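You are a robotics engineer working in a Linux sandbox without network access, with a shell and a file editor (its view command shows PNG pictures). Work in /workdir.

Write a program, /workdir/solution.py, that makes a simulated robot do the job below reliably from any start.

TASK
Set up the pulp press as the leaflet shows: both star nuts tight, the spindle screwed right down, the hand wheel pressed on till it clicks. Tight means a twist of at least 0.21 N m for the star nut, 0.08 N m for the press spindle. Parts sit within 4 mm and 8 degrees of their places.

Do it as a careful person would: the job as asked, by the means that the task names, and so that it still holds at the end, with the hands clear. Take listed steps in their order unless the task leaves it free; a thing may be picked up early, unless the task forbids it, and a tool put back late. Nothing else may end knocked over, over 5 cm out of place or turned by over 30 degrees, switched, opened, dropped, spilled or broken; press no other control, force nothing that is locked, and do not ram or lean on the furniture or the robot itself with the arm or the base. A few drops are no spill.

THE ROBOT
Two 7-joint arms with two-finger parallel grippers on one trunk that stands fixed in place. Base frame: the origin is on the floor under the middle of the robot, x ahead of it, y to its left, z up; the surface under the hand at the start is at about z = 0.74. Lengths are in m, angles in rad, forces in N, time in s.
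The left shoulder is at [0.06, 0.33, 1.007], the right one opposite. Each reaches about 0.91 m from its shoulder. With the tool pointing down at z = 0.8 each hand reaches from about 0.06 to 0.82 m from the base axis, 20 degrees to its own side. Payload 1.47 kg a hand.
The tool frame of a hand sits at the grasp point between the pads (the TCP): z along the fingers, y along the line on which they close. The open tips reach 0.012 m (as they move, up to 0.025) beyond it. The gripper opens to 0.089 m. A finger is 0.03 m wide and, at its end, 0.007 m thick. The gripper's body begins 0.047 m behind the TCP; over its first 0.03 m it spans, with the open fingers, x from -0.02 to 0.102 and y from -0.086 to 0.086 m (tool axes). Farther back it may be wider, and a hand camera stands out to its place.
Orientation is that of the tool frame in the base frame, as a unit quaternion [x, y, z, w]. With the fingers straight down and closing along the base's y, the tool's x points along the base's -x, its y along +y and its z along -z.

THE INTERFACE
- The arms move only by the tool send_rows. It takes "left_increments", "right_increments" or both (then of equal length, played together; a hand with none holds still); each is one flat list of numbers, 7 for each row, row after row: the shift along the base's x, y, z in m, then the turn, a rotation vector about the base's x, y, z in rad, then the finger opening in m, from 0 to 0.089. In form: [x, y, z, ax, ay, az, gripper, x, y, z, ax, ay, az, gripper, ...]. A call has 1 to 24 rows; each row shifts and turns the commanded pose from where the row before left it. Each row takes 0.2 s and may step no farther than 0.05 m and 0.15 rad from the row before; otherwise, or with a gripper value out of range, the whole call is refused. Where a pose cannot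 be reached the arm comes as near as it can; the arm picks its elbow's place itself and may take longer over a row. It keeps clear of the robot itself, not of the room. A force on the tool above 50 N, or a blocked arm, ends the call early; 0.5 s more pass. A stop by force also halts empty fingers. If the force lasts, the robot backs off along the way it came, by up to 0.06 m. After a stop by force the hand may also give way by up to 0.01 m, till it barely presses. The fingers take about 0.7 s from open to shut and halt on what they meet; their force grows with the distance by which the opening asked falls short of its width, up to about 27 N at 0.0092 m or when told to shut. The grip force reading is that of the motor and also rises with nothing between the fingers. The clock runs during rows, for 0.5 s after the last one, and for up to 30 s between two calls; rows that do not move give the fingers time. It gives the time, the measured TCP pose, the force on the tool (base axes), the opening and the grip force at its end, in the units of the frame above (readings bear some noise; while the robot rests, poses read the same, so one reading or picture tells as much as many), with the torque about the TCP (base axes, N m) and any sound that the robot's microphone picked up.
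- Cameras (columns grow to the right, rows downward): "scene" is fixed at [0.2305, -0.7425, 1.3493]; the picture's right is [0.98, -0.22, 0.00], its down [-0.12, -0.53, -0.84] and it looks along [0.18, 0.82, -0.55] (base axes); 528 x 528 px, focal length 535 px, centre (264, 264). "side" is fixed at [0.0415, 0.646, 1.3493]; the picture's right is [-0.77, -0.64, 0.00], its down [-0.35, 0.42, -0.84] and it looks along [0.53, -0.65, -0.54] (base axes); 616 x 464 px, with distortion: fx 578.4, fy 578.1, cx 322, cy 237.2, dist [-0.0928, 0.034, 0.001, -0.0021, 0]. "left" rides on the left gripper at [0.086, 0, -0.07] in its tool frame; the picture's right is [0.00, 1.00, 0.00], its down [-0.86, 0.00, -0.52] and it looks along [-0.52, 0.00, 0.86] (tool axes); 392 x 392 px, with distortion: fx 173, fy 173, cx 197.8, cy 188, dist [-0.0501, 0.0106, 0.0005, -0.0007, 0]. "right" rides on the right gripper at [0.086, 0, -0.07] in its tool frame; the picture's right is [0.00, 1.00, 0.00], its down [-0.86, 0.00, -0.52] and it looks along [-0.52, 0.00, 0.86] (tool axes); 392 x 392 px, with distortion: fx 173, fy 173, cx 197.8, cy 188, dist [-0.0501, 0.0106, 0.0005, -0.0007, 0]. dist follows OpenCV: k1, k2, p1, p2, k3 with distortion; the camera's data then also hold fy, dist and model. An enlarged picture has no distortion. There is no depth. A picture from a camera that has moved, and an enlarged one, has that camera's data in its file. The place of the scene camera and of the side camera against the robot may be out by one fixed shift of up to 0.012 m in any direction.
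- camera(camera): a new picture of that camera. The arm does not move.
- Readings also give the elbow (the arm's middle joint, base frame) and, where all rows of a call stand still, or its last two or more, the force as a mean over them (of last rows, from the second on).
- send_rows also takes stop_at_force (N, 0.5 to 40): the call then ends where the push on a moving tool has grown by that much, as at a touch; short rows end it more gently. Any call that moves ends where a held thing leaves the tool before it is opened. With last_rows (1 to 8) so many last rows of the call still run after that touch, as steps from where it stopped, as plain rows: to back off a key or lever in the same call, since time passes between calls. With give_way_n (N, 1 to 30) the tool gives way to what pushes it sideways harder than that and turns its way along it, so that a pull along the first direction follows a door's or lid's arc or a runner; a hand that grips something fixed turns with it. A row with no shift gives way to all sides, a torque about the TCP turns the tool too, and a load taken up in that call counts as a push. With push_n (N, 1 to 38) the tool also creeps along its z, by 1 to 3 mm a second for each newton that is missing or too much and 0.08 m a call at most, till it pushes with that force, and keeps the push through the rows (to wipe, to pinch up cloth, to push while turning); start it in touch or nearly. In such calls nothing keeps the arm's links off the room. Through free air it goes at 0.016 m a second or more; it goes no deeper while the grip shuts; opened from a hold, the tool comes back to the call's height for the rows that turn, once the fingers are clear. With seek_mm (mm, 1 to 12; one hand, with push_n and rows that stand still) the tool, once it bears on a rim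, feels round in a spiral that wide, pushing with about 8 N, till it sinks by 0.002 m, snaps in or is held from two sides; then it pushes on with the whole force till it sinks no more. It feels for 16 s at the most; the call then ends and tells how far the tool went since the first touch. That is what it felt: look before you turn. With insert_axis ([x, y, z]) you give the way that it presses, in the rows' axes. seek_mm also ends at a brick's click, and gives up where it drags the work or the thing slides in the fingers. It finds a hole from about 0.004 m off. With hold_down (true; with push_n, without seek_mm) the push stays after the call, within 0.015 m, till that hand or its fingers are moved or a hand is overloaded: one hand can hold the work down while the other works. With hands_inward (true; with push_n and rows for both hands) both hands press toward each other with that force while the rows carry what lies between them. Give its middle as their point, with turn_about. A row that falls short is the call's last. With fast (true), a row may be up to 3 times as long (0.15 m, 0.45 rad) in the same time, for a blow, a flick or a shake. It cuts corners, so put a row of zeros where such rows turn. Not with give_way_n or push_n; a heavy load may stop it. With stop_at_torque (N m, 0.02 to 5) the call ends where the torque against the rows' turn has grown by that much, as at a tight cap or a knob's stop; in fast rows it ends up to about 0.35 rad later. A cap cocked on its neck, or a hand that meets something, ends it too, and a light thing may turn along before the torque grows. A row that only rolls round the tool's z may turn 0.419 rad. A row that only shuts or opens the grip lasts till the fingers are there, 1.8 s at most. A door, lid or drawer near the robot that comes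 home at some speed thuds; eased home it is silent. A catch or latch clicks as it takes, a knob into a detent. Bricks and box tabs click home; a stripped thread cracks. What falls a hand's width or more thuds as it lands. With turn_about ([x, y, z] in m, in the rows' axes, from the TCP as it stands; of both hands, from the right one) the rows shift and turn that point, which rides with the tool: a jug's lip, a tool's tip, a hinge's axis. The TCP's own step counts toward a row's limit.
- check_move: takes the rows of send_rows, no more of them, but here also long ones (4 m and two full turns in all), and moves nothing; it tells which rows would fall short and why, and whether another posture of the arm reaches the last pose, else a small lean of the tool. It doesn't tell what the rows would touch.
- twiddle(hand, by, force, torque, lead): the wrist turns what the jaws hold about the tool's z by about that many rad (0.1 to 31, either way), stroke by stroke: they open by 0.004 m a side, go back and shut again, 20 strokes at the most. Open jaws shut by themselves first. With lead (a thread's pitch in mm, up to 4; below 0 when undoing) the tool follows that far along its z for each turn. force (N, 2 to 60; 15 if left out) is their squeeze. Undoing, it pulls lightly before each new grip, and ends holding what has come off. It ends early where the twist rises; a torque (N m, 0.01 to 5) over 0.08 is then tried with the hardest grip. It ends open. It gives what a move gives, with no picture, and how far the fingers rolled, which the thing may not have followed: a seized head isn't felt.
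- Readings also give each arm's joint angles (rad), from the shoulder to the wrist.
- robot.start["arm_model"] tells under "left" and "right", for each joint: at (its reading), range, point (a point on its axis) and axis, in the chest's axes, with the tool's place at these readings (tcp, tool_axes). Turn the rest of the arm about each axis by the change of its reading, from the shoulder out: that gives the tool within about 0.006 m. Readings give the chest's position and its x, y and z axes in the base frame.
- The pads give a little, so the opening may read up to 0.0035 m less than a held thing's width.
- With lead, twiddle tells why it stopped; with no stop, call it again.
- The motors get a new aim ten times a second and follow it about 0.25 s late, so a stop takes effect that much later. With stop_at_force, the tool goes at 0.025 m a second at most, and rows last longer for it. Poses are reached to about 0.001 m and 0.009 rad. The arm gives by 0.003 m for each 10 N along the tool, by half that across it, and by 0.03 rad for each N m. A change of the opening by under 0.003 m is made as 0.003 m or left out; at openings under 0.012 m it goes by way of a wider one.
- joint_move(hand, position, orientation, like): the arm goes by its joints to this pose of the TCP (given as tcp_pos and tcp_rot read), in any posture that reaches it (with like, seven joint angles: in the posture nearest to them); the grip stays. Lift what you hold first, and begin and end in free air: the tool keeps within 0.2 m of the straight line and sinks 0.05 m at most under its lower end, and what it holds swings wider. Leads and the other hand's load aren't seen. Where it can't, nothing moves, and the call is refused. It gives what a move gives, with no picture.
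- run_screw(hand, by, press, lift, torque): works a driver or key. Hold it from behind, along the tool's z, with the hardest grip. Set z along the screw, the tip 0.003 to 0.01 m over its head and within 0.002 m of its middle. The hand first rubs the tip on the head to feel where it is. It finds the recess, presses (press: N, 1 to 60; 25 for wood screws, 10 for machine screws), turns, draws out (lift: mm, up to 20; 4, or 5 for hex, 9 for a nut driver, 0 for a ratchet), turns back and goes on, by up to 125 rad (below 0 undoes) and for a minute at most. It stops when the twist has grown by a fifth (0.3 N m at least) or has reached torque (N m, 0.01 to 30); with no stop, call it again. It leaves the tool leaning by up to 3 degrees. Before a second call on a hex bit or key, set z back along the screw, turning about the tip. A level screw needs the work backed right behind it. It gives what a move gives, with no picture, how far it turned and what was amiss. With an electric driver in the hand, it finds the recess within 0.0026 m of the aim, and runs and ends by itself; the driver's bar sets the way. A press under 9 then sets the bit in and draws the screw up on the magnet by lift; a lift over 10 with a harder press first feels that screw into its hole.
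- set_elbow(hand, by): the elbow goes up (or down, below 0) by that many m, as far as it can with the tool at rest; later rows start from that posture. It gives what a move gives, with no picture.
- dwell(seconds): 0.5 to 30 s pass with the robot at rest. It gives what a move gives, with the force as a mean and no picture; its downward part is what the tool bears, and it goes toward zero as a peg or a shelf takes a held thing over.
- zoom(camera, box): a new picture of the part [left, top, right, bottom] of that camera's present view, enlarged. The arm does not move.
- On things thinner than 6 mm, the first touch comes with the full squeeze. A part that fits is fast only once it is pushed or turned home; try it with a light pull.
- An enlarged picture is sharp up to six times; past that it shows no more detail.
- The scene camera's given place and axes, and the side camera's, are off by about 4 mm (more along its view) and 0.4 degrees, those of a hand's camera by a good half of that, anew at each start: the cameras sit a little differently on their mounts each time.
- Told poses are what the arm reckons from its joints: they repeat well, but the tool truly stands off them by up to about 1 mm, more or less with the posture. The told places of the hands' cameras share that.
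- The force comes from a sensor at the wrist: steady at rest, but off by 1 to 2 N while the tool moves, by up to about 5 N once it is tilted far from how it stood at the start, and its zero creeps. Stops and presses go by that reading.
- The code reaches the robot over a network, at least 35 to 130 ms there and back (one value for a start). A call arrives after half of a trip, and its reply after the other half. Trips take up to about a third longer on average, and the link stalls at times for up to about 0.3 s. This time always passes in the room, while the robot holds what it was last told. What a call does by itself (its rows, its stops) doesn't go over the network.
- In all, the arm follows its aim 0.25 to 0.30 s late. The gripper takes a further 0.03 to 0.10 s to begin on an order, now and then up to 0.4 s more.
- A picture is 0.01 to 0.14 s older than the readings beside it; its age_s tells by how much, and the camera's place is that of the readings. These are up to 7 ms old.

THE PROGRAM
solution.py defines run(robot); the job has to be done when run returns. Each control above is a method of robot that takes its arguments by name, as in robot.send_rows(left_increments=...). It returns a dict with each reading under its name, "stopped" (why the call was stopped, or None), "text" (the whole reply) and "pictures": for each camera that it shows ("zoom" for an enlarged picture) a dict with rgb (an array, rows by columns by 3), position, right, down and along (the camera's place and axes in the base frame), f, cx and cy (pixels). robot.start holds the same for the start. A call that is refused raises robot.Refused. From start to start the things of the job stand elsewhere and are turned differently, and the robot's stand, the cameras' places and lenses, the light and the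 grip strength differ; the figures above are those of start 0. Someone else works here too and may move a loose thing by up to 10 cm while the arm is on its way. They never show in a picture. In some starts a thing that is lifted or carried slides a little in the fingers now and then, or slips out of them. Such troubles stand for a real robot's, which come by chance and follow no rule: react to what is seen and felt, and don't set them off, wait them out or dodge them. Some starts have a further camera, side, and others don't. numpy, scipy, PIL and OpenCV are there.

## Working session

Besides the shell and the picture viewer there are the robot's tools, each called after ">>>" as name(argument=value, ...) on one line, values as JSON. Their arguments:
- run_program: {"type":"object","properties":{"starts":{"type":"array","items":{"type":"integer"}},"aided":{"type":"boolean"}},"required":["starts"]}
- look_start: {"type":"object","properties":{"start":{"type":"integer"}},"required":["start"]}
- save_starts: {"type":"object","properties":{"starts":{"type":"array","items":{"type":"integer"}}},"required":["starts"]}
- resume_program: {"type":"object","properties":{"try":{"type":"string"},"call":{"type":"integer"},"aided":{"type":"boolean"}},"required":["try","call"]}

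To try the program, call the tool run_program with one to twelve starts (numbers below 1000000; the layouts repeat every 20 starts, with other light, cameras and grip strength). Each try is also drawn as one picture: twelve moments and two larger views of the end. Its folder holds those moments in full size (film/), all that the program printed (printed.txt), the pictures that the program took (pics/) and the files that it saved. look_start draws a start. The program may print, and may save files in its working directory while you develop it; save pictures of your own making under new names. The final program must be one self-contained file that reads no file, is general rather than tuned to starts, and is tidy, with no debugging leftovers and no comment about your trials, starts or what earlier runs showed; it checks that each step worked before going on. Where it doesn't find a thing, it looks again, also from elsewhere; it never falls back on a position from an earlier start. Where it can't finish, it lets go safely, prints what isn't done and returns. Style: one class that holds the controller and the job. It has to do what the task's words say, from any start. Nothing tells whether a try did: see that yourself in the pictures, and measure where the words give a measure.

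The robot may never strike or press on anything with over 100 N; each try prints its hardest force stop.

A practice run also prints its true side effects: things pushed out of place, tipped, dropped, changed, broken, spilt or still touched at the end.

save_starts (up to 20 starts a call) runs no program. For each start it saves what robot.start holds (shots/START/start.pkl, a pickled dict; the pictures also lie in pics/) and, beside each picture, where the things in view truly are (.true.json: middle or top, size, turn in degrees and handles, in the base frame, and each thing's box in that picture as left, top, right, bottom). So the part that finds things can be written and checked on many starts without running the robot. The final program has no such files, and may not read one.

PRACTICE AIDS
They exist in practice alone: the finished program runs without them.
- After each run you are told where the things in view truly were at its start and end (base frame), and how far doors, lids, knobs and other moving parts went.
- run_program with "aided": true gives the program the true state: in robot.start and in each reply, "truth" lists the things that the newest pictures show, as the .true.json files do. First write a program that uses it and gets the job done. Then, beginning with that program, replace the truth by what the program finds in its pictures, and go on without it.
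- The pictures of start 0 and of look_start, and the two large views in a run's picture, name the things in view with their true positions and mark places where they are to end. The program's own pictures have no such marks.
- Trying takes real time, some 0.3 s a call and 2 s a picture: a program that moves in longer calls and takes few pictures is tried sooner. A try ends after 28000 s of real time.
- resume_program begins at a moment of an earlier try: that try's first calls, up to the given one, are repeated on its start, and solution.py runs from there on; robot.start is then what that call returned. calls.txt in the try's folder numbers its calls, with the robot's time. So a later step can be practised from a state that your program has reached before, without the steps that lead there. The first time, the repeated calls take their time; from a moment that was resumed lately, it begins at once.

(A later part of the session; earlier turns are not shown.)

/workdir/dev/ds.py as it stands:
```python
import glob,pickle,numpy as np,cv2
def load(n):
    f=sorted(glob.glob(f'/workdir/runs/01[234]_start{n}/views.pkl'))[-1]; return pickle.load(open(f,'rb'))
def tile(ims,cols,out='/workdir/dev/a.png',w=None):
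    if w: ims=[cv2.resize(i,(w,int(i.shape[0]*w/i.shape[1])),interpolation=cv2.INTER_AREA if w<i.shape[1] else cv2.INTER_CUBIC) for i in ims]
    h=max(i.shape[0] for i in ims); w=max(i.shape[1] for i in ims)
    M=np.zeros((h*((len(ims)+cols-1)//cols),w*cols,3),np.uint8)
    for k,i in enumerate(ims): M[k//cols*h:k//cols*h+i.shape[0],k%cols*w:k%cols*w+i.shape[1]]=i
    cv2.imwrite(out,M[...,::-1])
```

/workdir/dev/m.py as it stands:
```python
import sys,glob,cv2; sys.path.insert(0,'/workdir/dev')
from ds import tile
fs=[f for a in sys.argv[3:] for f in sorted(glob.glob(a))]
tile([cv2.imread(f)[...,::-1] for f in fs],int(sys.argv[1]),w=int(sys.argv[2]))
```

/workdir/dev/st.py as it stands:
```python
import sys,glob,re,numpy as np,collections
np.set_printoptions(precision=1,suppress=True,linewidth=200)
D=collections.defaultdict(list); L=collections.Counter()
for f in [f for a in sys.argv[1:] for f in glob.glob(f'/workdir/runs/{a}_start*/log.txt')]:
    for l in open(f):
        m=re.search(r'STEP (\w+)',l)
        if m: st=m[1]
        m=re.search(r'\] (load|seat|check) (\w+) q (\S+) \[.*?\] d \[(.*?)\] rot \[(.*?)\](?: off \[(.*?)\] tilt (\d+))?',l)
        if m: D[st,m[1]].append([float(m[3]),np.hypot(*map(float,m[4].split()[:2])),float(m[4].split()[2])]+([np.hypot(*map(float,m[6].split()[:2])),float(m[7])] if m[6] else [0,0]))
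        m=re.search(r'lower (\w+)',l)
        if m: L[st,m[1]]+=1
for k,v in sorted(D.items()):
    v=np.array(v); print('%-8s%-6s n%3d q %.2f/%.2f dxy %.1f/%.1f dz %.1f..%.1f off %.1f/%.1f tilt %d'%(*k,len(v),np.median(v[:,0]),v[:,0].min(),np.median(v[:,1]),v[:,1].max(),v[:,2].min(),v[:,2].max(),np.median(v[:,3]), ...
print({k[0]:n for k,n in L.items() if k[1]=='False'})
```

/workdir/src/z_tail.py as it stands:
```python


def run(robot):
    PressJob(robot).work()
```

```bash
cd /workdir; for n in 7 8; do echo "== $n"; sed -n '/STEP spindle/,$p' runs/020_start$n/log.txt | grep -v "width" | cut -c1-165 | head -19; done; echo == 6;  sed -n '/STEP wheel/,$p' runs/020_start6/log.txt | cut -c1-165; python dev/m.py 4 330 'runs/020_start7/f05[0-9]*_seat_beam.jpg' 'runs/020_start7/f06[0-3]*_seat_beam.jpg' 'runs/020_start8/f05*_*spindle.jpg' 'runs/020_start8/f05*_seat_beam.jpg'
```

```text
== 7
[556 854] STEP spindle
[567 870] look spindle q 0.57 [ 0.5431 -0.0442  0.7556] d [-0.8 -0.2  1.6] rot [4.2 9.6 2.4] off [0.1 0.1 1.4] tilt 77
[567 870] PICK spindle right w 0.012 tilt 22 22 cost 5.7 [ 0.5431 -0.0442  0.7556] -> [ 0.4166 -0.0286  0.7546]
[586 926]     send_rows {'stop_at_force': 7} ["stopped in row 14 (right hand): 
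[586 926] lower True  miss [ 0.5 -0.   0.8] F [-0.1, 0.0, 0.1]
[598 944] look spindle q 0.57 [ 0.4185 -0.0293  0.755 ] d [-1.1  1.2  1. ] rot [11.   1.8  0.8] off [-0.3  0.1  0.7] tilt 77
[598 944] PICK spindle left w 0.0276 tilt 34 46 cost 4.2 [ 0.4185 -0.0293  0.755 ] -> [0.5804 0.0788 0.921 ]
[615 977] load spindle q 0.97 [0.5805 0.0794 0.9665] d [ 0.   0.9 -5.1] rot [-1.9  0.1  0. ] off [ 0.4  1.8 -4.5] tilt 3
[616 977] seat beam q 0.29 [0.5799 0.0788 0.876 ] d [-0.5  0.   0. ] rot [0.  0.  0.3] off [-0.1 -1.2  0.5] tilt 0
[616 977] SETBACK the beam is not where it was
[624 995]     send_rows {'stop_at_force': 7} ["stopped in row 14 (left hand): 
[624 995] lower True  miss [-0.4 -0.8  0.5] F [-0.7, -0.2, -1.2]
[637 1014] look spindle q 0.62 [ 0.4172 -0.0246  0.754 ] d [-0.9 -0.7 -0.5] rot [-0.  -0.2  1. ] off [-0.5 -0.1 -0.8] tilt 77
[637 1014] PICK spindle left w 0.0276 tilt 34 43 cost 3.9 [ 0.4172 -0.0246  0.754 ] -> [0.5804 0.0788 0.921 ]
[654 1046] load spindle q 0.99 [0.5815 0.0813 0.9668] d [-0.   2.1 -4.6] rot [-0.3 -0.   0. ] off [ 0.4  1.2 -4.2] tilt 0
[655 1046] seat beam q 0.23 [0.5798 0.0788 0.876 ] d [-0.7  0.   0. ] rot [0.  0.  0.3] off [-0.2 -1.2  0.5] tilt 0
[655 1046] SETBACK the beam is not where it was
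[663 1065]     send_rows {'stop_at_force': 7} ["stopped in row 14 (left hand): 
[663 1065] lower True  miss [-0.  -0.4  2.8] F [-1.3, 0.4, -0.2]
== 8
[518 807] STEP spindle
[529 825] look spindle q 0.64 [ 0.5077 -0.0962  0.755 ] d [0.3 1.3 0.5] rot [ 6.9 -0.   0.9] off [-0.  24.8 -1.2] tilt 93
[529 825] PICK spindle right w 0.0276 tilt 25 61 cost 7.8 [ 0.5077 -0.0962  0.755 ] -> [0.546  0.0172 0.921 ]
[545 874] load spindle q 0.82 [0.5456 0.017  0.9711] d [-0.8 -0.5 -0.3] rot [-0. -0.  0.] off [ -0.3  -2.  -25.9] tilt 178
[546 874] seat beam q 0.98 [0.5455 0.0151 0.876 ] d [-0.6 -2.2  0. ] rot [ 0.  0. -0.] off [-0.5 -1.9  0.5] tilt 0
[549 880] lower True  miss [ 0.1  0.4 -3.8] F [0.5, 0.0, -0.3]
[557 890] check spindle q 0.45 [0.5456 0.0158 0.9178] d [ 0.1  0.7 -3.2] rot [-0.7  0.2  0. ] off [ -0.4  -1.3 -11.2] tilt 180
[567 911] stroke left 62 5.33 False z 0.9397 F [1.0, 1.6, 5.1] T [0.04, -0.03, 0.02] w 0.0112
[567 911] SETBACK the spindle is not between the fingers
[577 932] stroke left 62 5.33 False z 0.9392 F [0.1, 1.0, 4.7] T [-0.05, 0.16, 0.02] w 0.0112
[577 932] SETBACK the spindle is not between the fingers
[587 953] stroke left 62 5.33 False z 0.9394 F [0.1, 1.3, 5.0] T [-0.03, 0.07, 0.02] w 0.0112
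[587 953] SETBACK the spindle is not between the fingers
[597 974] stroke left 62 5.33 False z 0.9399 F [-1.2, 2.1, 7.3] T [-0.02, 0.1, 0.01] w 0.0108
[597 974] SETBACK the spindle is not between the fingers
[607 995] stroke left 62 5.33 False z 0.9399 F [1.7, 1.3, 4.4] T [-0.03, -0.05, -0.01] w 0.0108
[607 995] SETBACK the spindle is not between the fingers
[617 1015] stroke left 62 5.33 False z 0.9391 F [0.9, 1.2, 4.6] T [-0.02, 0.14, 0.0] w 0.0108
[617 1015] SETBACK the spindle is not between the fingers
== 6
[977 1568] STEP wheel
[977 1568] PICK wheel right w 0.0577 tilt 17 17 cost 1.0 [ 0.5506 -0.2254  0.74  ] -> [ 0.6967 -0.0023  0.92  ]
[982 1576] look wheel q 0.95 [ 0.5501 -0.2259  0.74  ] d [0. 0. 0.] rot [0. 0. 0.] off [ 0.1 -0.9  0. ] tilt 0
[987 1584]   width 0.0569
[992 1592] load wheel q 0.96 [ 0.6972 -0.0036  0.991 ] d [ 0.6 -0.6  0.7] rot [ 0.1  0.2 -0. ] off [ 0.3 -0.6  1. ] tilt 0
[993 1592] seat spindle q 0.47 [ 0.6972 -0.0021  0.911 ] d [0.5 0.3 0. ] rot [ 0.  0. -0.] off [ 0.2 -0.1  0. ] tilt 0
[996 1596]     send_rows {'stop_at_force': 7} ["stopped in row 7 (right hand): 
[996 1596] lower True  miss [ 0.  -0.1  1.1] F [-0.1, -0.5, 0.1]
[1004 1605] check wheel q 0.89 [ 0.6978 -0.0021  0.9215] d [ 0.6 -0.   1.5] rot [ 0.4 -0.1  0. ] off [ 0.8 -1.2  1.5] tilt 0
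[1015 1624] SETBACK the hand wheel did not click
[1023 1634]     send_rows {'push_n': 38} ['heard: snap']
[1027 1642] END real 2431
```

View /workdir/dev/a.png

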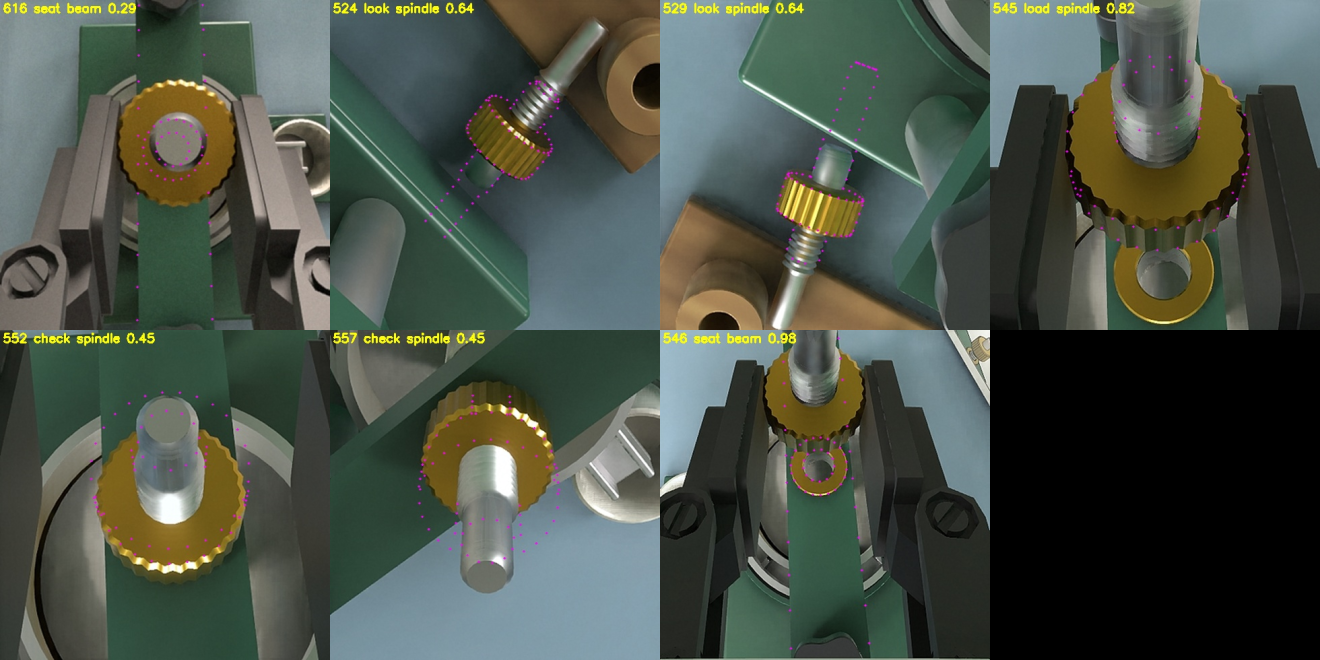

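```bash
cd /workdir; cat > solution.py <<'EOF'
import numpy as np
def run(robot):
    s=robot.start; h='left' if s['left_gripper_width']<.04 and s['left_tcp_pos'][1]<.3 else 'right'; w=.0219
    z0=s[h+'_tcp_pos'][2]-.038
    def go(rows,**k):
        r=robot.send_rows(**{h+'_increments':[float(x) for row in rows for x in [*row,0,0,0,w]]},**k)
        print(h,bool(r['stopped']),((np.array(r[h+'_tcp_pos'])-s[h+'_tcp_pos'])*1000+(0,0,38)).round(1),r[h+'_force'],r[h+'_wrist_torque'])
    go([[0,0,-.019/7]]*7,stop_at_force=7)
    t=np.linspace(0,1,25); rad=.002*np.sin(np.pi*t)**.5*(t<1); a=t*3*2*np.pi
    P=np.column_stack([rad*np.cos(a),rad*np.sin(a),-.006*np.minimum(t*2,1)])
    go(np.diff(P,axis=0))
    go([[0,0,-.017/6]]*6,stop_at_force=7)
    print([t for t in robot.camera(camera=h)['truth'] if 'beam' in t['name']])
EOF
```

```text
(no output)
```

>>> resume_program(try="020_start11", call=266, aided=true)

```text
start 11: the program ran to its end; ended at 427 s after 4 calls; force stops 0; side effects: press beam is still touched; picture: runs/021_start11/film.png
truly, at the start (base frame, m): press stand middle [0.453, -0.08, 0.824], turned -90.0 degrees; catch cup middle [0.284, 0.097, 0.76], turned -14.0 degrees; spouted pan middle [0.559, 0.115, 0.752], turned 32.0 degrees; pulp basket middle [0.411, 0.088, 0.77], turned -90.0 degrees; pressing plate middle [0.608, -0.05, 0.755], turned 114.0 degrees; press column middle [0.611, -0.246, 0.793], turned -91.0 degrees; press column middle [0.551, -0.245, 0.793], turned -91.0 degrees; press beam middle [0.304, -0.04, 0.749], turned 104.0 degrees; star nut middle [0.368, -0.231, 0.749], turned 77.0 degrees; star nut middle [0.291, -0.256, 0.749], turned -79.0 degrees; press spindle middle [0.529, -0.194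, 0.752], turned 80.0 degrees; hand wheel middle [0.387, -0.318, 0.748], turned -173.0 degrees; kale shot bottle middle [0.38, -0.445, 0.78], turned -95.0 degrees; ginger shot bottle middle [0.46, -0.445, 0.78], turned -85.0 degrees; carrot shot bottle middle [0.38, -0.52, 0.78], turned -100.0 degrees; beet shot bottle middle [0.54, -0.445, 0.78], turned -75.0 degrees
truly, at the end (base frame, m): press stand middle [0.453, -0.08, 0.824], turned -90.0 degrees; catch cup middle [0.396, -0.08, 0.765], turned -149.0 degrees; spouted pan middle [0.468, -0.081, 0.802], turned -89.0 degrees; pulp basket middle [0.483, -0.081, 0.824], turned 135.0 degrees; pressing plate middle [0.482, -0.081, 0.849], turned 53.0 degrees; press column middle [0.482, -0.007, 0.833], turned -151.0 degrees; press column middle [0.482, -0.152, 0.833], turned -152.0 degrees; press beam middle [0.483, -0.08, 0.886], turned -90.0 degrees; star nut middle [0.368, -0.231, 0.749], turned 77.0 degrees; star nut middle [0.291, -0.256, 0.749], turned -79.0 degrees; press spindle middle [0.529, -0.194, 0.752], turned 80.0 degrees; hand wheel middle [0.387, -0.318, 0.748], turned -173.0 degrees; peg board middle [0.551, -0.245, 0.76], turned -91.0 degrees; pulp press leaflet middle [0.776, -0.184, 0.873], turned -90.0 degrees; ginger shot bottle middle [0.46, -0.445, 0.78], turned -85.0 degrees; beet shot bottle middle [0.54, -0.445, 0.78], turned -75.0 degrees
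right False [-0.6 -0.9 19.1] [0.6, 0.3, -1.6] [0.02, 0.08, -0.01]
right False [-0.3 -0.3 13.2] [-0.5, 1.6, -1.8] [0.01, 0.09, 0.06]
right True [-0.2 -0.5  1. ] [0.4, 0.1, -1.5] [0.0, 0.07, -0.01]
[{'name': 'press beam', 'centre': [0.483, -0.081, 0.886], 'size': [0.18, 0.028, 0.019], 'yaw': -90.0, 'tilt': 0, 'foot_top_z': [0.876, 0.895]}]
```

>>> resume_program(try="020_start10", call=323, aided=true)

```text
start 10: the program ran to its end; ended at 492 s after 4 calls; force stops 0; side effects: press beam is still touched; picture: runs/022_start10/film.png
truly, at the start (base frame, m): press stand middle [0.436, 0.043, 0.824], turned 8.0 degrees; catch cup middle [0.591, 0.115, 0.76], turned 89.0 degrees; spouted pan middle [0.472, 0.235, 0.752], turned -169.0 degrees; pulp basket middle [0.355, 0.22, 0.77], turned -90.0 degrees; pressing plate middle [0.245, 0.149, 0.755], turned 176.0 degrees; press column middle [0.525, -0.145, 0.793], turned -90.0 degrees; press column middle [0.465, -0.145, 0.793], turned -90.0 degrees; press beam middle [0.238, -0.024, 0.749], turned -77.0 degrees; star nut middle [0.329, -0.112, 0.749], turned -177.0 degrees; star nut middle [0.321, -0.194, 0.749], turned 162.0 degrees; press spindle middle [0.5, -0.077, 0.752], turned 59.0 degrees; hand wheel middle [0.463, -0.259, 0.748], turned 100.0 degrees; peg board middle [0.465, -0.145, 0.76], turned -90.0 degrees; ginger shot bottle middle [0.41, -0.345, 0.78], turned -85.0 degrees; beet shot bottle middle [0.49, -0.345, 0.78], turned -75.0 degrees; kale shot bottle middle [0.33, -0.345, 0.78], turned -95.0 degrees
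truly, at the end (base frame, m): press stand middle [0.436, 0.043, 0.824], turned 8.0 degrees; catch cup middle [0.443, -0.012, 0.765], turned 37.0 degrees; spouted pan middle [0.434, 0.058, 0.802], turned 8.0 degrees; pulp basket middle [0.433, 0.073, 0.824], turned 127.0 degrees; pressing plate middle [0.433, 0.073, 0.849], turned -117.0 degrees; press column middle [0.359, 0.062, 0.833], turned -173.0 degrees; press column middle [0.504, 0.082, 0.833], turned -106.0 degrees; press beam middle [0.433, 0.072, 0.886], turned 7.0 degrees; star nut middle [0.329, -0.112, 0.749], turned -177.0 degrees; star nut middle [0.321, -0.194, 0.749], turned 162.0 degrees; press spindle middle [0.5, -0.077, 0.752], turned 59.0 degrees; hand wheel middle [0.463, -0.259, 0.748], turned 100.0 degrees; peg board middle [0.464, -0.144, 0.76], turned -90.0 degrees; carrot shot bottle middle [0.33, -0.42, 0.78], turned -100.0 degrees; kale shot bottle middle [0.33, -0.345, 0.78], turned -95.0 degrees; pear shot bottle middle [0.41, -0.42, 0.78], turned -90.0 degrees
left False [ 0.2 -0.5 19. ] [0.0, -0.5, -2.1] [0.11, -0.02, -0.01]
left False [-0.4 -0.7 13.2] [-0.1, 0.2, -2.3] [0.1, -0.01, 0.03]
left True [ 0.4 -0.4  1.2] [-0.2, 0.2, -2.1] [0.08, -0.01, 0.01]
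[{'name': 'press beam', 'centre': [0.433, 0.072, 0.886], 'size': [0.18, 0.028, 0.019], 'yaw': 7.0, 'tilt': 0, 'foot_top_z': [0.876, 0.895]}]
```

```bash
cd /workdir; sed -n '/STEP pan/,/STEP basket/p' runs/020_start9/log.txt | cut -c1-150 | head -12;  sed -n '/STEP plate/,/STEP col/p' runs/020_start7/log.txt | cut -c1-150 | sed -n 3,9p; python dev/st.py 020 | grep check; python dev/m.py 4 330 'runs/015_start3/f01[45]*_look_basket.jpg'
```

```text
[106 166] STEP pan
[106 166] PICK pan left w 0.0047 tilt 9 9 cost 0.7 [0.6267 0.196  0.74  ] -> [0.5694 0.0183 0.79  ]
[111 173] look pan q 0.78 [0.6267 0.1966 0.74  ] d [0. 0. 0.] rot [0. 0. 0.] off [-0.1  0.5  0. ] tilt 0
[116 181]   width 0.0052
[121 190] load pan q 0.62 [0.5691 0.0186 0.8385] d [ 0.4  0.1 -0.3] rot [ 0.1  0.4 -0. ] off [-0.8  1.8  0.6] tilt 1
[122 190] seat stand q 0.81 [0.5683 0.0188 0.74  ] d [-1.1  0.6  0. ] rot [0.  0.  0.2] off [-0.6  0.3  0. ] tilt 0
[125 195]     send_rows {'stop_at_force': 7} ["stopped in row 7 (left hand): 
[125 195] lower True  miss [0.1 0.2 1.5] F [0.5, 0.3, 0.8]
[133 204] check pan q 0.90 [0.5682 0.0181 0.7937] d [-0.1 -0.8  3.7] rot [-0.7  3.6  1.8] off [ 0.  -0.   0.7] tilt 4
[133 204] SETBACK the pan does not sit as it should
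[143 216] look pan q 0.78 [0.568  0.018  0.7937] d [0. 0. 0.] rot [0. 0. 0.] off [-0.1 -0.   0.7] tilt 4
[143 216] PICK pan left w 0.0047 tilt 4 0 cost 0.4 [0.568  0.018  0.7937] -> [0.5694 0.0183 0.79  ]
[199 296] look plate q 0.92 [0.3573 0.2006 0.74  ] d [0. 0. 0.] rot [0. 0. 0.] off [-0.7  0.6  0. ] tilt 0
[204 304]   width 0.0217
[205 306]     send_rows {} ['heard: thud', 'stopped in row 6 (left hand): the held thing left the tool
[205 306] SETBACK the left hand did not get there (stopped in row 6 (left hand): the held thing left the too
[215 320] look plate q 0.81 [0.3567 0.2037 0.74  ] d [-0.1  0.6  0. ] rot [0. 0. 0.] off [0.7 1.7 0. ] tilt 0
[215 320] PICK plate left w 0.022 tilt 0 0 cost 0.7 [0.3567 0.2037 0.74  ] -> [0.5808 0.0784 0.834 ]
[220 326] look plate q 0.92 [0.3565 0.2025 0.74  ] d [0. 0. 0.] rot [0. 0. 0.] off [0.5 0.5 0. ] tilt 0
basket  check  n  7 q 0.95/0.86 dxy 0.5/1.0 dz -0.2..0.6 off 0.6/1.4 tilt 0
beam    check  n 11 q 0.90/0.39 dxy 0.9/2.0 dz 0.1..10.5 off 0.6/1.1 tilt 5
column  check  n 14 q 0.94/0.79 dxy 0.4/0.9 dz -0.1..2.8 off 1.2/1.6 tilt 0
cup     check  n  7 q 0.87/0.81 dxy 0.8/1.5 dz -0.2..0.7 off 0.6/0.9 tilt 0
nut     check  n 12 q 0.98/0.90 dxy 0.4/2.7 dz -0.1..1.1 off 1.2/1.9 tilt 0
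pan     check  n  8 q 0.86/0.84 dxy 1.0/1.4 dz -0.1..3.7 off 0.6/1.1 tilt 4
plate   check  n  7 q 0.91/0.77 dxy 0.7/1.3 dz 0.3..1.3 off 0.8/1.5 tilt 0
spindle check  n  5 q 0.85/0.45 dxy 0.6/1.0 dz -3.2..2.0 off 1.3/1.6 tilt 180
wheel   check  n  4 q 0.94/0.89 dxy 0.6/1.1 dz 1.3..1.5 off 1.1/1.5 tilt 0
```

View /workdir/dev/a.png

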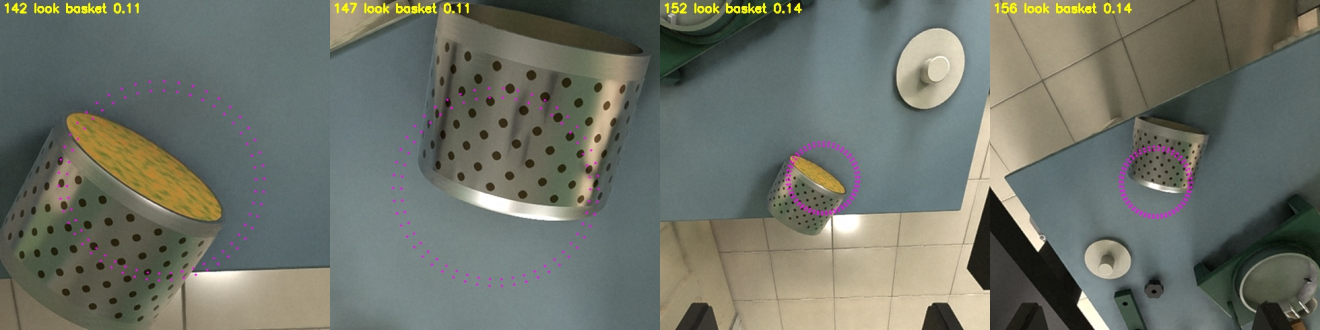

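```bash
cd /workdir; ls; ls dev src; wc -l src/*; cat dev/build.sh; cat src/a_shapes.py src/b0_head.py
```

```text
__pycache__
dev
pics
runs
shots
solution.py
src
start0
dev:
a.png
b.png
bak
base.py
build.sh
cache.py
cal.pkl
collect.py
core.py
ds.py
e0.pkl
ed.py
lay.py
m.py
m_left.png
m_right.png
m_scene.png
m_side.png
metro.py
mont.py
o1.py
o1.txt
o2.py
o2.txt
o3.py
o4.py
o5.py
off.py
p1.py
p2.py
pk.py
qL.pkl
rect.py
s.sh
show.py
st.py
t1.py
t10.py
t11.py
t2.py
t3.py
t4.py
t5.py
t6.py
t7.py
t8.py
t9.py
tail.py
vt.py
worlds0.pkl
worlds1.pkl

src:
a_shapes.py
b0_head.py
b_vision.py
c_arm.py
d_job.py
z_tail.py
  321 src/a_shapes.py
   35 src/b0_head.py
  271 src/b_vision.py
  279 src/c_arm.py
  431 src/d_job.py
    4 src/z_tail.py
 1341 total
#!/bin/bash
cd /workdir
cat src/a_shapes.py src/b0_head.py src/b_vision.py src/c_arm.py src/d_job.py > dev/core.py
if [ "$1" = final ]; then cat dev/core.py src/z_tail.py > solution.py; else cat dev/core.py dev/tail.py > solution.py; fi
python -m py_compile solution.py
"""Sets up the pulp press with two arms, guided by the hand cameras and by touch.

The order is the leaflet's: cup, pan, basket, plate, two columns, beam, two star nuts,
spindle, hand wheel. Poses are 4 x 4 matrices in the base frame; lengths are in metres.
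"""
import re
from collections import namedtuple
from types import SimpleNamespace

import cv2
import numpy as np
from numpy.linalg import inv, norm
from scipy.spatial import cKDTree
from scipy.spatial.transform import Rotation

TABLE = 0.74
HANDS = ('left', 'right')
SIDE = {'left': 1, 'right': -1}
WIDE_OPEN = 0.089
SQUEEZE = 0.006
TURN = 2 * np.pi
MAP_CORNER, MAP_CELL, MAP_SIZE = np.array([0.15, -0.6]), 0.008, (100, 150)
WORK_AREA = (0.2, -0.55), (0.9, 0.55)


# ---------------------------------------------------------------- poses and solids

def pose(place=(0, 0, 0), turn=(0, 0, 0)):
    matrix = np.eye(4)
    matrix[:3, :3] = Rotation.from_rotvec(turn).as_matrix()
    matrix[:3, 3] = place
    return matrix


def spin(yaw, place=(0, 0, 0)):
    return pose(place, (0, 0, yaw))


def shifted(matrix, by):
    return pose(by) @ matrix


def apply(matrix, points):
    return np.asarray(points) @ matrix[:3, :3].T + matrix[:3, 3]


def turn_between(start, end):
    return Rotation.from_matrix(end[..., :3, :3] @ np.swapaxes(start[..., :3, :3], -1, -2)).as_rotvec()


def yaw_of(matrix):
    return np.arctan2(-matrix[..., 0, 1], matrix[..., 1, 1])


def lean_of(matrix):
    return np.arccos(np.clip(abs(matrix[2, 2]), 0, 1))


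def wrapped(angle, period=TURN):
    return (angle + period / 2) % period - period / 2


def grid(*axes):
    return np.stack(np.meshgrid(*axes, indexing='ij'), -1).reshape(-1, len(axes))


DOWN = pose(turn=(0, np.pi, 0))
Solid = namedtuple('Solid', 'middle half round')


def drum(radius, low, high, x=0.0, y=0.0):
    return Solid(np.array([x, y, (low + high) / 2]), np.array([radius, radius, (high - low) / 2]), True)


def block(*limits):
    ends = np.sort(np.reshape(limits, (3, 2)), axis=1)
    return Solid(ends.mean(1), (ends[:, 1] - ends[:, 0]) / 2, False)


def skin(solid, spacing=0.005):
    """Points all over the surface of a solid."""
    spacing = max(spacing, solid.half.max() / 20)
    points = grid(*[np.linspace(-h, h, int(2 * h / spacing) + 2) for h in solid.half])
    points = points[(np.abs(points) > solid.half - 1e-9).any(1)]
    if solid.round:
        flat = points[:, :2]
        flat *= np.abs(flat).max(1, keepdims=True) / (norm(flat, axis=1, keepdims=True) + 1e-12)
    return points + solid.middle


def hidden(points, eye, solids):
    """Which points a solid hides from the eye."""
    covered = np.zeros(len(points), bool)
    ray = eye - points + 1e-9
    for solid in solids:
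        start, half = points - solid.middle, solid.half - 0.0003
        ends = np.sort([(-half - start) / ray, (half - start) / ray], axis=0)
        enter, leave = np.maximum(ends[0].max(1), 0), np.minimum(ends[1].min(1), 1)
        hit = enter < leave
        if solid.round:
            nearest = -(start * ray)[:, :2].sum(1) / (ray * ray)[:, :2].sum(1)
            nearest = np.minimum(np.maximum(nearest, enter), leave)
            hit &= norm((start + nearest[:, None] * ray)[:, :2], axis=1) < half[0]
        covered |= hit
    return covered


def tip_of(opening):
    """How far the finger tips reach beyond the TCP."""
    return np.sqrt(0.055 ** 2 - (opening / 2 - 0.009) ** 2) - 0.030


def gripper(opening):
    """The gripper's solids in the tool frame: the two pads first, the four behind the camera last."""
    tip, gap = tip_of(opening), opening / 2
    fingers = [block(-wide, wide, side * (gap + inner), side * (gap + outer), tip - back, tip - front)
               for wide, inner, outer, front, back in ((0.015, 0, 0.007, 0, 0.040),
                                                       (0.015, 0.007, 0.015, 0.011, 0.045),
                                                       (0.018, 0.004, 0.028, 0.040, 0.060))
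               for side in (1, -1)]
    knuckle = max(gap + 0.041, 0.066)
    return fingers + [block(-0.020, 0.020, -knuckle, knuckle, -0.105, -0.040),
                      block(-0.038, 0.038, -0.052, 0.052, -0.170, -0.062),
                      block(0.065, 0.105, -0.018, 0.018, -0.095, -0.047),
                      block(0.030, 0.085, -0.010, 0.010, -0.140, -0.080),
                      block(-0.066, -0.030, -0.022, 0.022, -0.135, -0.080),
                      block(-0.055, 0.055, -0.055, 0.055, -0.300, -0.150)]


HAND_POINTS = np.concatenate([skin(solid, 0.02) for solid in gripper(0.04)])


# ---------------------------------------------------------------- what the things look like
# An edge is an array of (point, direction) pairs in the thing's own frame.

def curve(points):
    steps = np.diff(points, axis=0)
    return np.stack([points[:-1] + steps / 2, steps / norm(steps, axis=1, keepdims=True)], 1)


def ring(radius, z, x=0.0, y=0.0, lobe=0.0):
    count = 48 if lobe else int(np.clip(radius * 2000, 12, 48))
    angle = np.linspace(0, TURN, count + 1)
    reach = radius / np.cos(np.pi / count) + lobe * np.cos(6 * angle)
    return curve(np.column_stack([x + reach * np.cos(angle), y + reach * np.sin(angle), z + 0 * angle]))


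def line(start, end):
    length = norm(np.subtract(end, start))
    return curve(np.linspace(start, end, int(np.clip(length / 0.003, 3, 16)) + 1))


def frame(x0, x1, y0, y1, z):
    corners = [(x0, y0, z), (x1, y0, z), (x1, y1, z), (x0, y1, z)]
    return np.concatenate([line(corners[i - 1], corners[i]) for i in range(4)])


def dots(radius, z, x=0.0, y=0.0):
    angle = np.arange(8) * TURN / 8 + 0.2
    return np.column_stack([x + radius * np.cos(angle), y + radius * np.sin(angle), z + 0 * angle])


def shape(solids, edges, colours, period=0.0, rests=(np.eye(4),), flanks=(), hollow=0.0):
    """period: the turn after which it looks the same, 0 if round. rests: its poses on the table.
    flanks: drums whose sides show as edges. colours: points by colour, the first at its heart.
    hollow: how deep the first solid is open from above."""
    skins = [skin(solid) for solid in solids]
    lid = (norm(skins[0][:, :2], axis=1) < solids[0].half[0] - 0.004) & (skins[0][:, 2] > hollow)
    skins[0][lid, 2] -= hollow
    return SimpleNamespace(solids=solids, edges=np.concatenate(edges), period=period, rests=rests,
                           flanks=flanks, skins=skins, skin=np.concatenate(skins),
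                           colours=[(name, np.array(points, float)) for name, points in colours])


def lying(height, slope=0.0):
    return pose((0, 0, height), (np.pi / 2 + slope, 0, 0))


ROD = 0.073
ROD_TOP = 0.168
CUP_SEAT = -0.0857
COLLAR = 0.012
SPINDLE = [drum(0.0138, -0.006, 0.006), drum(0.006, 0.006, 0.020),
           drum(0.0058, -0.022, -0.006), drum(0.0045, -0.046, -0.022)]
COLUMN = [drum(0.0099, 0, 0.086)]
RODS = [drum(0.004, 0.05, ROD_TOP, x) for x in (ROD, -ROD)]
ROD_ENDS = [ring(0.003, ROD_TOP, x) for x in (ROD, -ROD)]
ROD_FLANKS = [drum(0.004, 0.11, 0.165, x) for x in (ROD, -ROD)]
SHAPES = {
    'stand': shape(
        [block(-0.09, 0.09, -0.058, 0.058, 0, 0.0488), block(-0.031, 0.031, -0.116, -0.058, 0, 0.005)] + RODS,
        [frame(-0.0895, 0.0895, -0.0576, 0.0576, 0.0488), ring(0.0574, 0.058), ring(0.0548, 0.058),
         frame(-0.0306, 0.0306, -0.1154, -0.05, 0.005), ring(0.0239, 0.01, 0, CUP_SEAT)] + ROD_ENDS,
        [('green', dots(0.03, 0.05)), ('green', grid([-0.08, 0.08], [-0.048, -0.02, 0.02, 0.048], [0.05])),
         ('green', dots(0.018, 0.006, 0, CUP_SEAT))], TURN, flanks=ROD_FLANKS),
    'rods': shape(RODS, ROD_ENDS, [], TURN, flanks=ROD_FLANKS),
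    'cup': shape(
        [drum(0.0195, 0, 0.02), drum(0.0222, 0.02, 0.04)],
        [ring(0.024, 0.0402), ring(0.0224, 0.0417), ring(0.0208, 0.04), ring(0.0196, 0)],
        [('plain', dots(0.012, 0.04)), ('white', dots(0.0224, 0.0417))]),
    'pan': shape(
        [drum(0.052, 0, 0.024), block(-0.01, 0.01, -0.082, -0.05, 0.002, 0.008)],
        [ring(0.0522, 0.0242), ring(0.0487, 0.0242), line((-0.009, -0.056, 0.012), (-0.009, -0.082, 0.012)),
         line((0.009, -0.056, 0.012), (0.009, -0.082, 0.012)), line((-0.009, -0.082, 0.008), (0.009, -0.082, 0.008))],
        [('plain', dots(0.025, 0.024)), ('plain', grid([-0.003, 0.003], [-0.066, -0.076], [0.009]))], TURN,
        hollow=0.02),
    'basket': shape(
        [drum(0.04, 0, 0.06)], [ring(0.0401, 0.06), ring(0.0369, 0.06)],
        [('pulp', dots(0.015, 0.06)), ('plain', dots(0.0385, 0.06))], hollow=0.02),
    'plate': shape(
        [drum(0.036, 0, 0.004), drum(0.011, 0.004, 0.03)], [ring(0.0363, 0.004), ring(0.0101, 0.0298)],
        [('white', dots(0.005, 0.03)), ('white', dots(0.028, 0.004))], flanks=[drum(0.011, 0.006, 0.028)]),
    'column': shape(
        COLUMN, [ring(0.0096, 0.086), ring(0.0056, 0.086), ring(0.0044, 0.0858), ring(0.0099, 0)],
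        [('plain', dots(0.0075, 0.086)), ('dark', dots(0.002, 0.086))],
        rests=[pose((0, 0, 0.01)), pose()], flanks=COLUMN),
    'beam': shape(
        [block(-0.09, 0.09, -0.014, 0.014, 0, 0.016), drum(0.012, 0.016, 0.019)],
        [frame(-0.09, 0.09, -0.014, 0.014, 0.016), ring(0.0119, 0.0185), ring(0.0066, 0.019),
         ring(0.0046, 0.016, ROD), ring(0.0046, 0.016, -ROD)],
        [('gold', dots(0.0093, 0.019)),
         ('green', grid([-0.084, -0.055, -0.025, 0.025, 0.055, 0.084], [-0.008, 0.008], [0.016]))], np.pi),
    'nut': shape(
        [drum(0.0147, 0, 0.018)],
        [ring(0.0148, 0.018, lobe=0.0011), ring(0.0042, 0.018)],
        [('black', dots(0.009, 0.018))], TURN / 6),
    'spindle': shape(
        SPINDLE, [ring(0.0135, 0.006), ring(0.0135, -0.006), ring(0.0048, 0.02), ring(0.0035, -0.046)],
        [('gold', np.vstack([dots(0.0138, 0), dots(0.01, 0.006)])),
         ('plain', np.vstack([dots(0.003, 0.02), dots(0.0046, -0.03), dots(0.0046, -0.04)]))], flanks=SPINDLE,
        rests=[pose((0, 0, 0.056)), lying(0.0145, -0.22), lying(0.014, 0.02), lying(0.0245, -0.22)]),
    'wheel': shape(
        [drum(0.0285, 0, 0.015)], [ring(radius, 0.015) for radius in (0.0062, 0.011, 0.0235, 0.0276)],
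        [('red', dots(0.0086, 0.015)), ('red', dots(0.0255, 0.015))]),
    'peg board': shape(
        [block(-0.026, 0.026, -0.088, 0.088, 0, 0.01), drum(0.015, 0.01, 0.04, 0, -0.06),
         drum(0.004, 0.01, 0.032), drum(0.004, 0.01, 0.032, 0, 0.06)],
        [frame(-0.026, 0.026, -0.088, 0.088, 0.0095), ring(0.015, 0.04, 0, -0.06), ring(0.0067, 0.04, 0, -0.06)],
        [('wood', grid([-0.019, 0.019], [-0.02, 0.02], [0.01])),
         ('wood', grid([-0.019, 0.019], [-0.08, -0.04, 0.04, 0.08], [0.01]))], TURN),
    'bottle': shape(
        [drum(0.0245, 0, 0.064), drum(0.014, 0.064, 0.08)], [ring(0.0125, 0.08), ring(0.0098, 0.08)],
        [('white', dots(0.0112, 0.08))]),
}

# Colours as log(red / green), log(blue / green) and log brightness, each less the table's,
# and how far each of these may stray.
COLOURS = {
    'table': ((0.01, 0, 0), (0.04, 0.03, 0.3)),
    'green': ((-0.2, -0.25, -0.4), (0.1, 0.05, 0.35)),
    'plain': ((0.13, -0.14, 0), (0.045, 0.05, 0.4)),
    'white': ((0.16, -0.11, 0.55), (0.04, 0.04, 0.3)),
    'black': ((0.13, -0.09, -0.7), (0.04, 0.04, 0.25)),
    'dark': ((0.18, -0.18, -1.1), (0.1, 0.15, 0.45)),
    'gold': ((0.33, -0.8, -0.2), (0.08, 0.25, 0.6)),
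    'pulp': ((0.33, -0.71, -0.55), (0.08, 0.08, 0.4)),
    'wood': ((0.43, -0.45, -0.3), (0.05, 0.06, 0.3)),
    'red': ((1.07, -0.18, -0.45), (0.2, 0.06, 0.35)),
}


# How a part is taken: its width, how far above its foot the pads reach down, and the places and
# directions on it (x, y, yaw) where the fingers may close.
Hold = namedtuple('Hold', 'width reach sites')
TILTS = 0, 0.15, -0.15, 0.3, -0.3, 0.45, -0.45, 0.6, -0.6
ALL_ROUND = grid([0], [0], np.arange(24) * TURN / 24)
HOLDS = {
    'cup': Hold(0.0473, 0.016, ALL_ROUND),
    'pan': Hold(0.0047, 0.0105, [(-0.0505 * np.sin(angle), 0.0505 * np.cos(angle), angle + flip)
                                 for angle in np.linspace(-0.4, 0.4, 5) for flip in (0, np.pi)]),
    'basket': Hold(0.0797, 0.033, ALL_ROUND),
    'plate': Hold(0.022, 0.013, ALL_ROUND),
    'column': Hold(0.0188, 0.066, ALL_ROUND),
    'beam': Hold(0.0279, 0.003, grid([0], [0], [0, np.pi])),
    'nut': Hold(0.031, 0.003, ALL_ROUND[::2]),
    'spindle': Hold(0.0276, -0.007, ALL_ROUND),
    'wheel': Hold(0.0577, 0.003, ALL_ROUND),
}

# A step of the leaflet: the part, the thing it goes onto, its seat in that thing's frame, the
# height over the seat at which the two can first touch, and how high and how far aside the part
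# is held for both to be seen.
Step = namedtuple('Step', 'kind host seat entry sight aside', defaults=[0])
STEPS = [
    Step('cup', 'stand', (0, CUP_SEAT, 0.005), 0.045, 0.07),
    Step('pan', 'stand', (0, 0, 0.05), 0.008, 0.05),
    Step('basket', 'pan', (0, 0, 0.004), 0.02, 0.06),
    Step('plate', 'basket', (0, 0, 0.04), 0.02, 0.06),
    Step('column', 'rods', (ROD, 0, 0.05), 0.118, 0.146),
    Step('column', 'rods', (-ROD, 0, 0.05), 0.118, 0.146),
    Step('beam', 'rods', (0, 0, 0.136), 0.032, 0.062, 0.05),
    Step('nut', 'rods', (ROD, 0, 0.159), 0.009, 0.04),
    Step('nut', 'rods', (-ROD, 0, 0.159), 0.009, 0.04),
    Step('spindle', 'beam', (0, 0, 0.045), 0.02, 0.05),
    Step('wheel', 'spindle', (0, 0, 0.009), 0.011, 0.07),
]

# A thread: how far the part goes down, and how far for each rad; the angle that it surely runs
# free; the twist that ends a stroke, the one that means tight and the one not to pass; the small
# steps and the whole angle of a tightening stroke, and how many of these have to be felt tight.
Thread = namedtuple('Thread', 'travel lead free touch tight most nudge sweep proofs')
THREADS = {
    'nut': Thread(0.007, 0.00125 / TURN, np.inf, 0.15, 0.3, 0.38, 0.06, 0.9, 2),
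    'spindle': Thread(0.010, 0.0017 / TURN, 26, 0.09, 0.15, 0.17, 0.04, 0.6, 1),
}

# The things to find at the start and how many of each, the most striking first.
STOCK = {'basket': 1, 'wheel': 1, 'pan': 1, 'plate': 1, 'peg board': 1, 'beam': 1, 'cup': 1,
         'bottle': 6, 'column': 2, 'nut': 2, 'spindle': 1}


class Setback(Exception):
    """A step did not go as it should."""


def thing(kind, place, quality=1.0):
    return SimpleNamespace(kind=kind, shape=SHAPES[kind], pose=place, quality=quality, placed=False)


def surface(item):
    return apply(item.pose, item.shape.skin)


class PressJob:
    """The controller of both arms and the job that they do."""

    def __init__(self, robot):
        self.robot = robot
        self.now = start = robot.start
        self.opening = dict.fromkeys(HANDS, WIDE_OPEN)
        self.camera_error = {hand: np.zeros(6) for hand in HANDS}
        self.table_colour = {}
        self.clutter = np.zeros(MAP_SIZE)
        self.things = []
        self.ghosts = []
        self.shunned = []
        self.parked = set()
        self.load = None
        self.clicked = False
        self.arm, self.optics = {}, {}
        chest = pose(start['chest position'])
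        chest[:3, :3] = np.transpose(start['chest axes'])
        for hand in HANDS:
            model, picture = start['arm_model'][hand], start['pictures'][hand]
            tool = pose(model['tcp'])
            tool[:3, :3] = np.transpose(model['tool_axes'])
            axes = np.array(model['axis']) @ chest[:3, :3].T
            limits = np.array(model['range']) + np.outer([0.1, 0.1, 0.1, 0.1, 0.2, 0.1, 0.25], [1, -1])
            limits[3, 0] = 0.65
            self.arm[hand] = SimpleNamespace(at=np.array(model['at']), limits=limits, tool=chest @ tool,
                                             axes=axes / norm(axes, axis=1, keepdims=True),
                                             points=apply(chest, model['point']))
            self.optics[hand] = SimpleNamespace(mount=inv(self.tool(hand)) @ self.camera_pose(picture),
                                                focal=picture['f'], size=min(picture['rgb'].shape[:2]),
                                                centre=np.array([picture['cx'], picture['cy']]))
```

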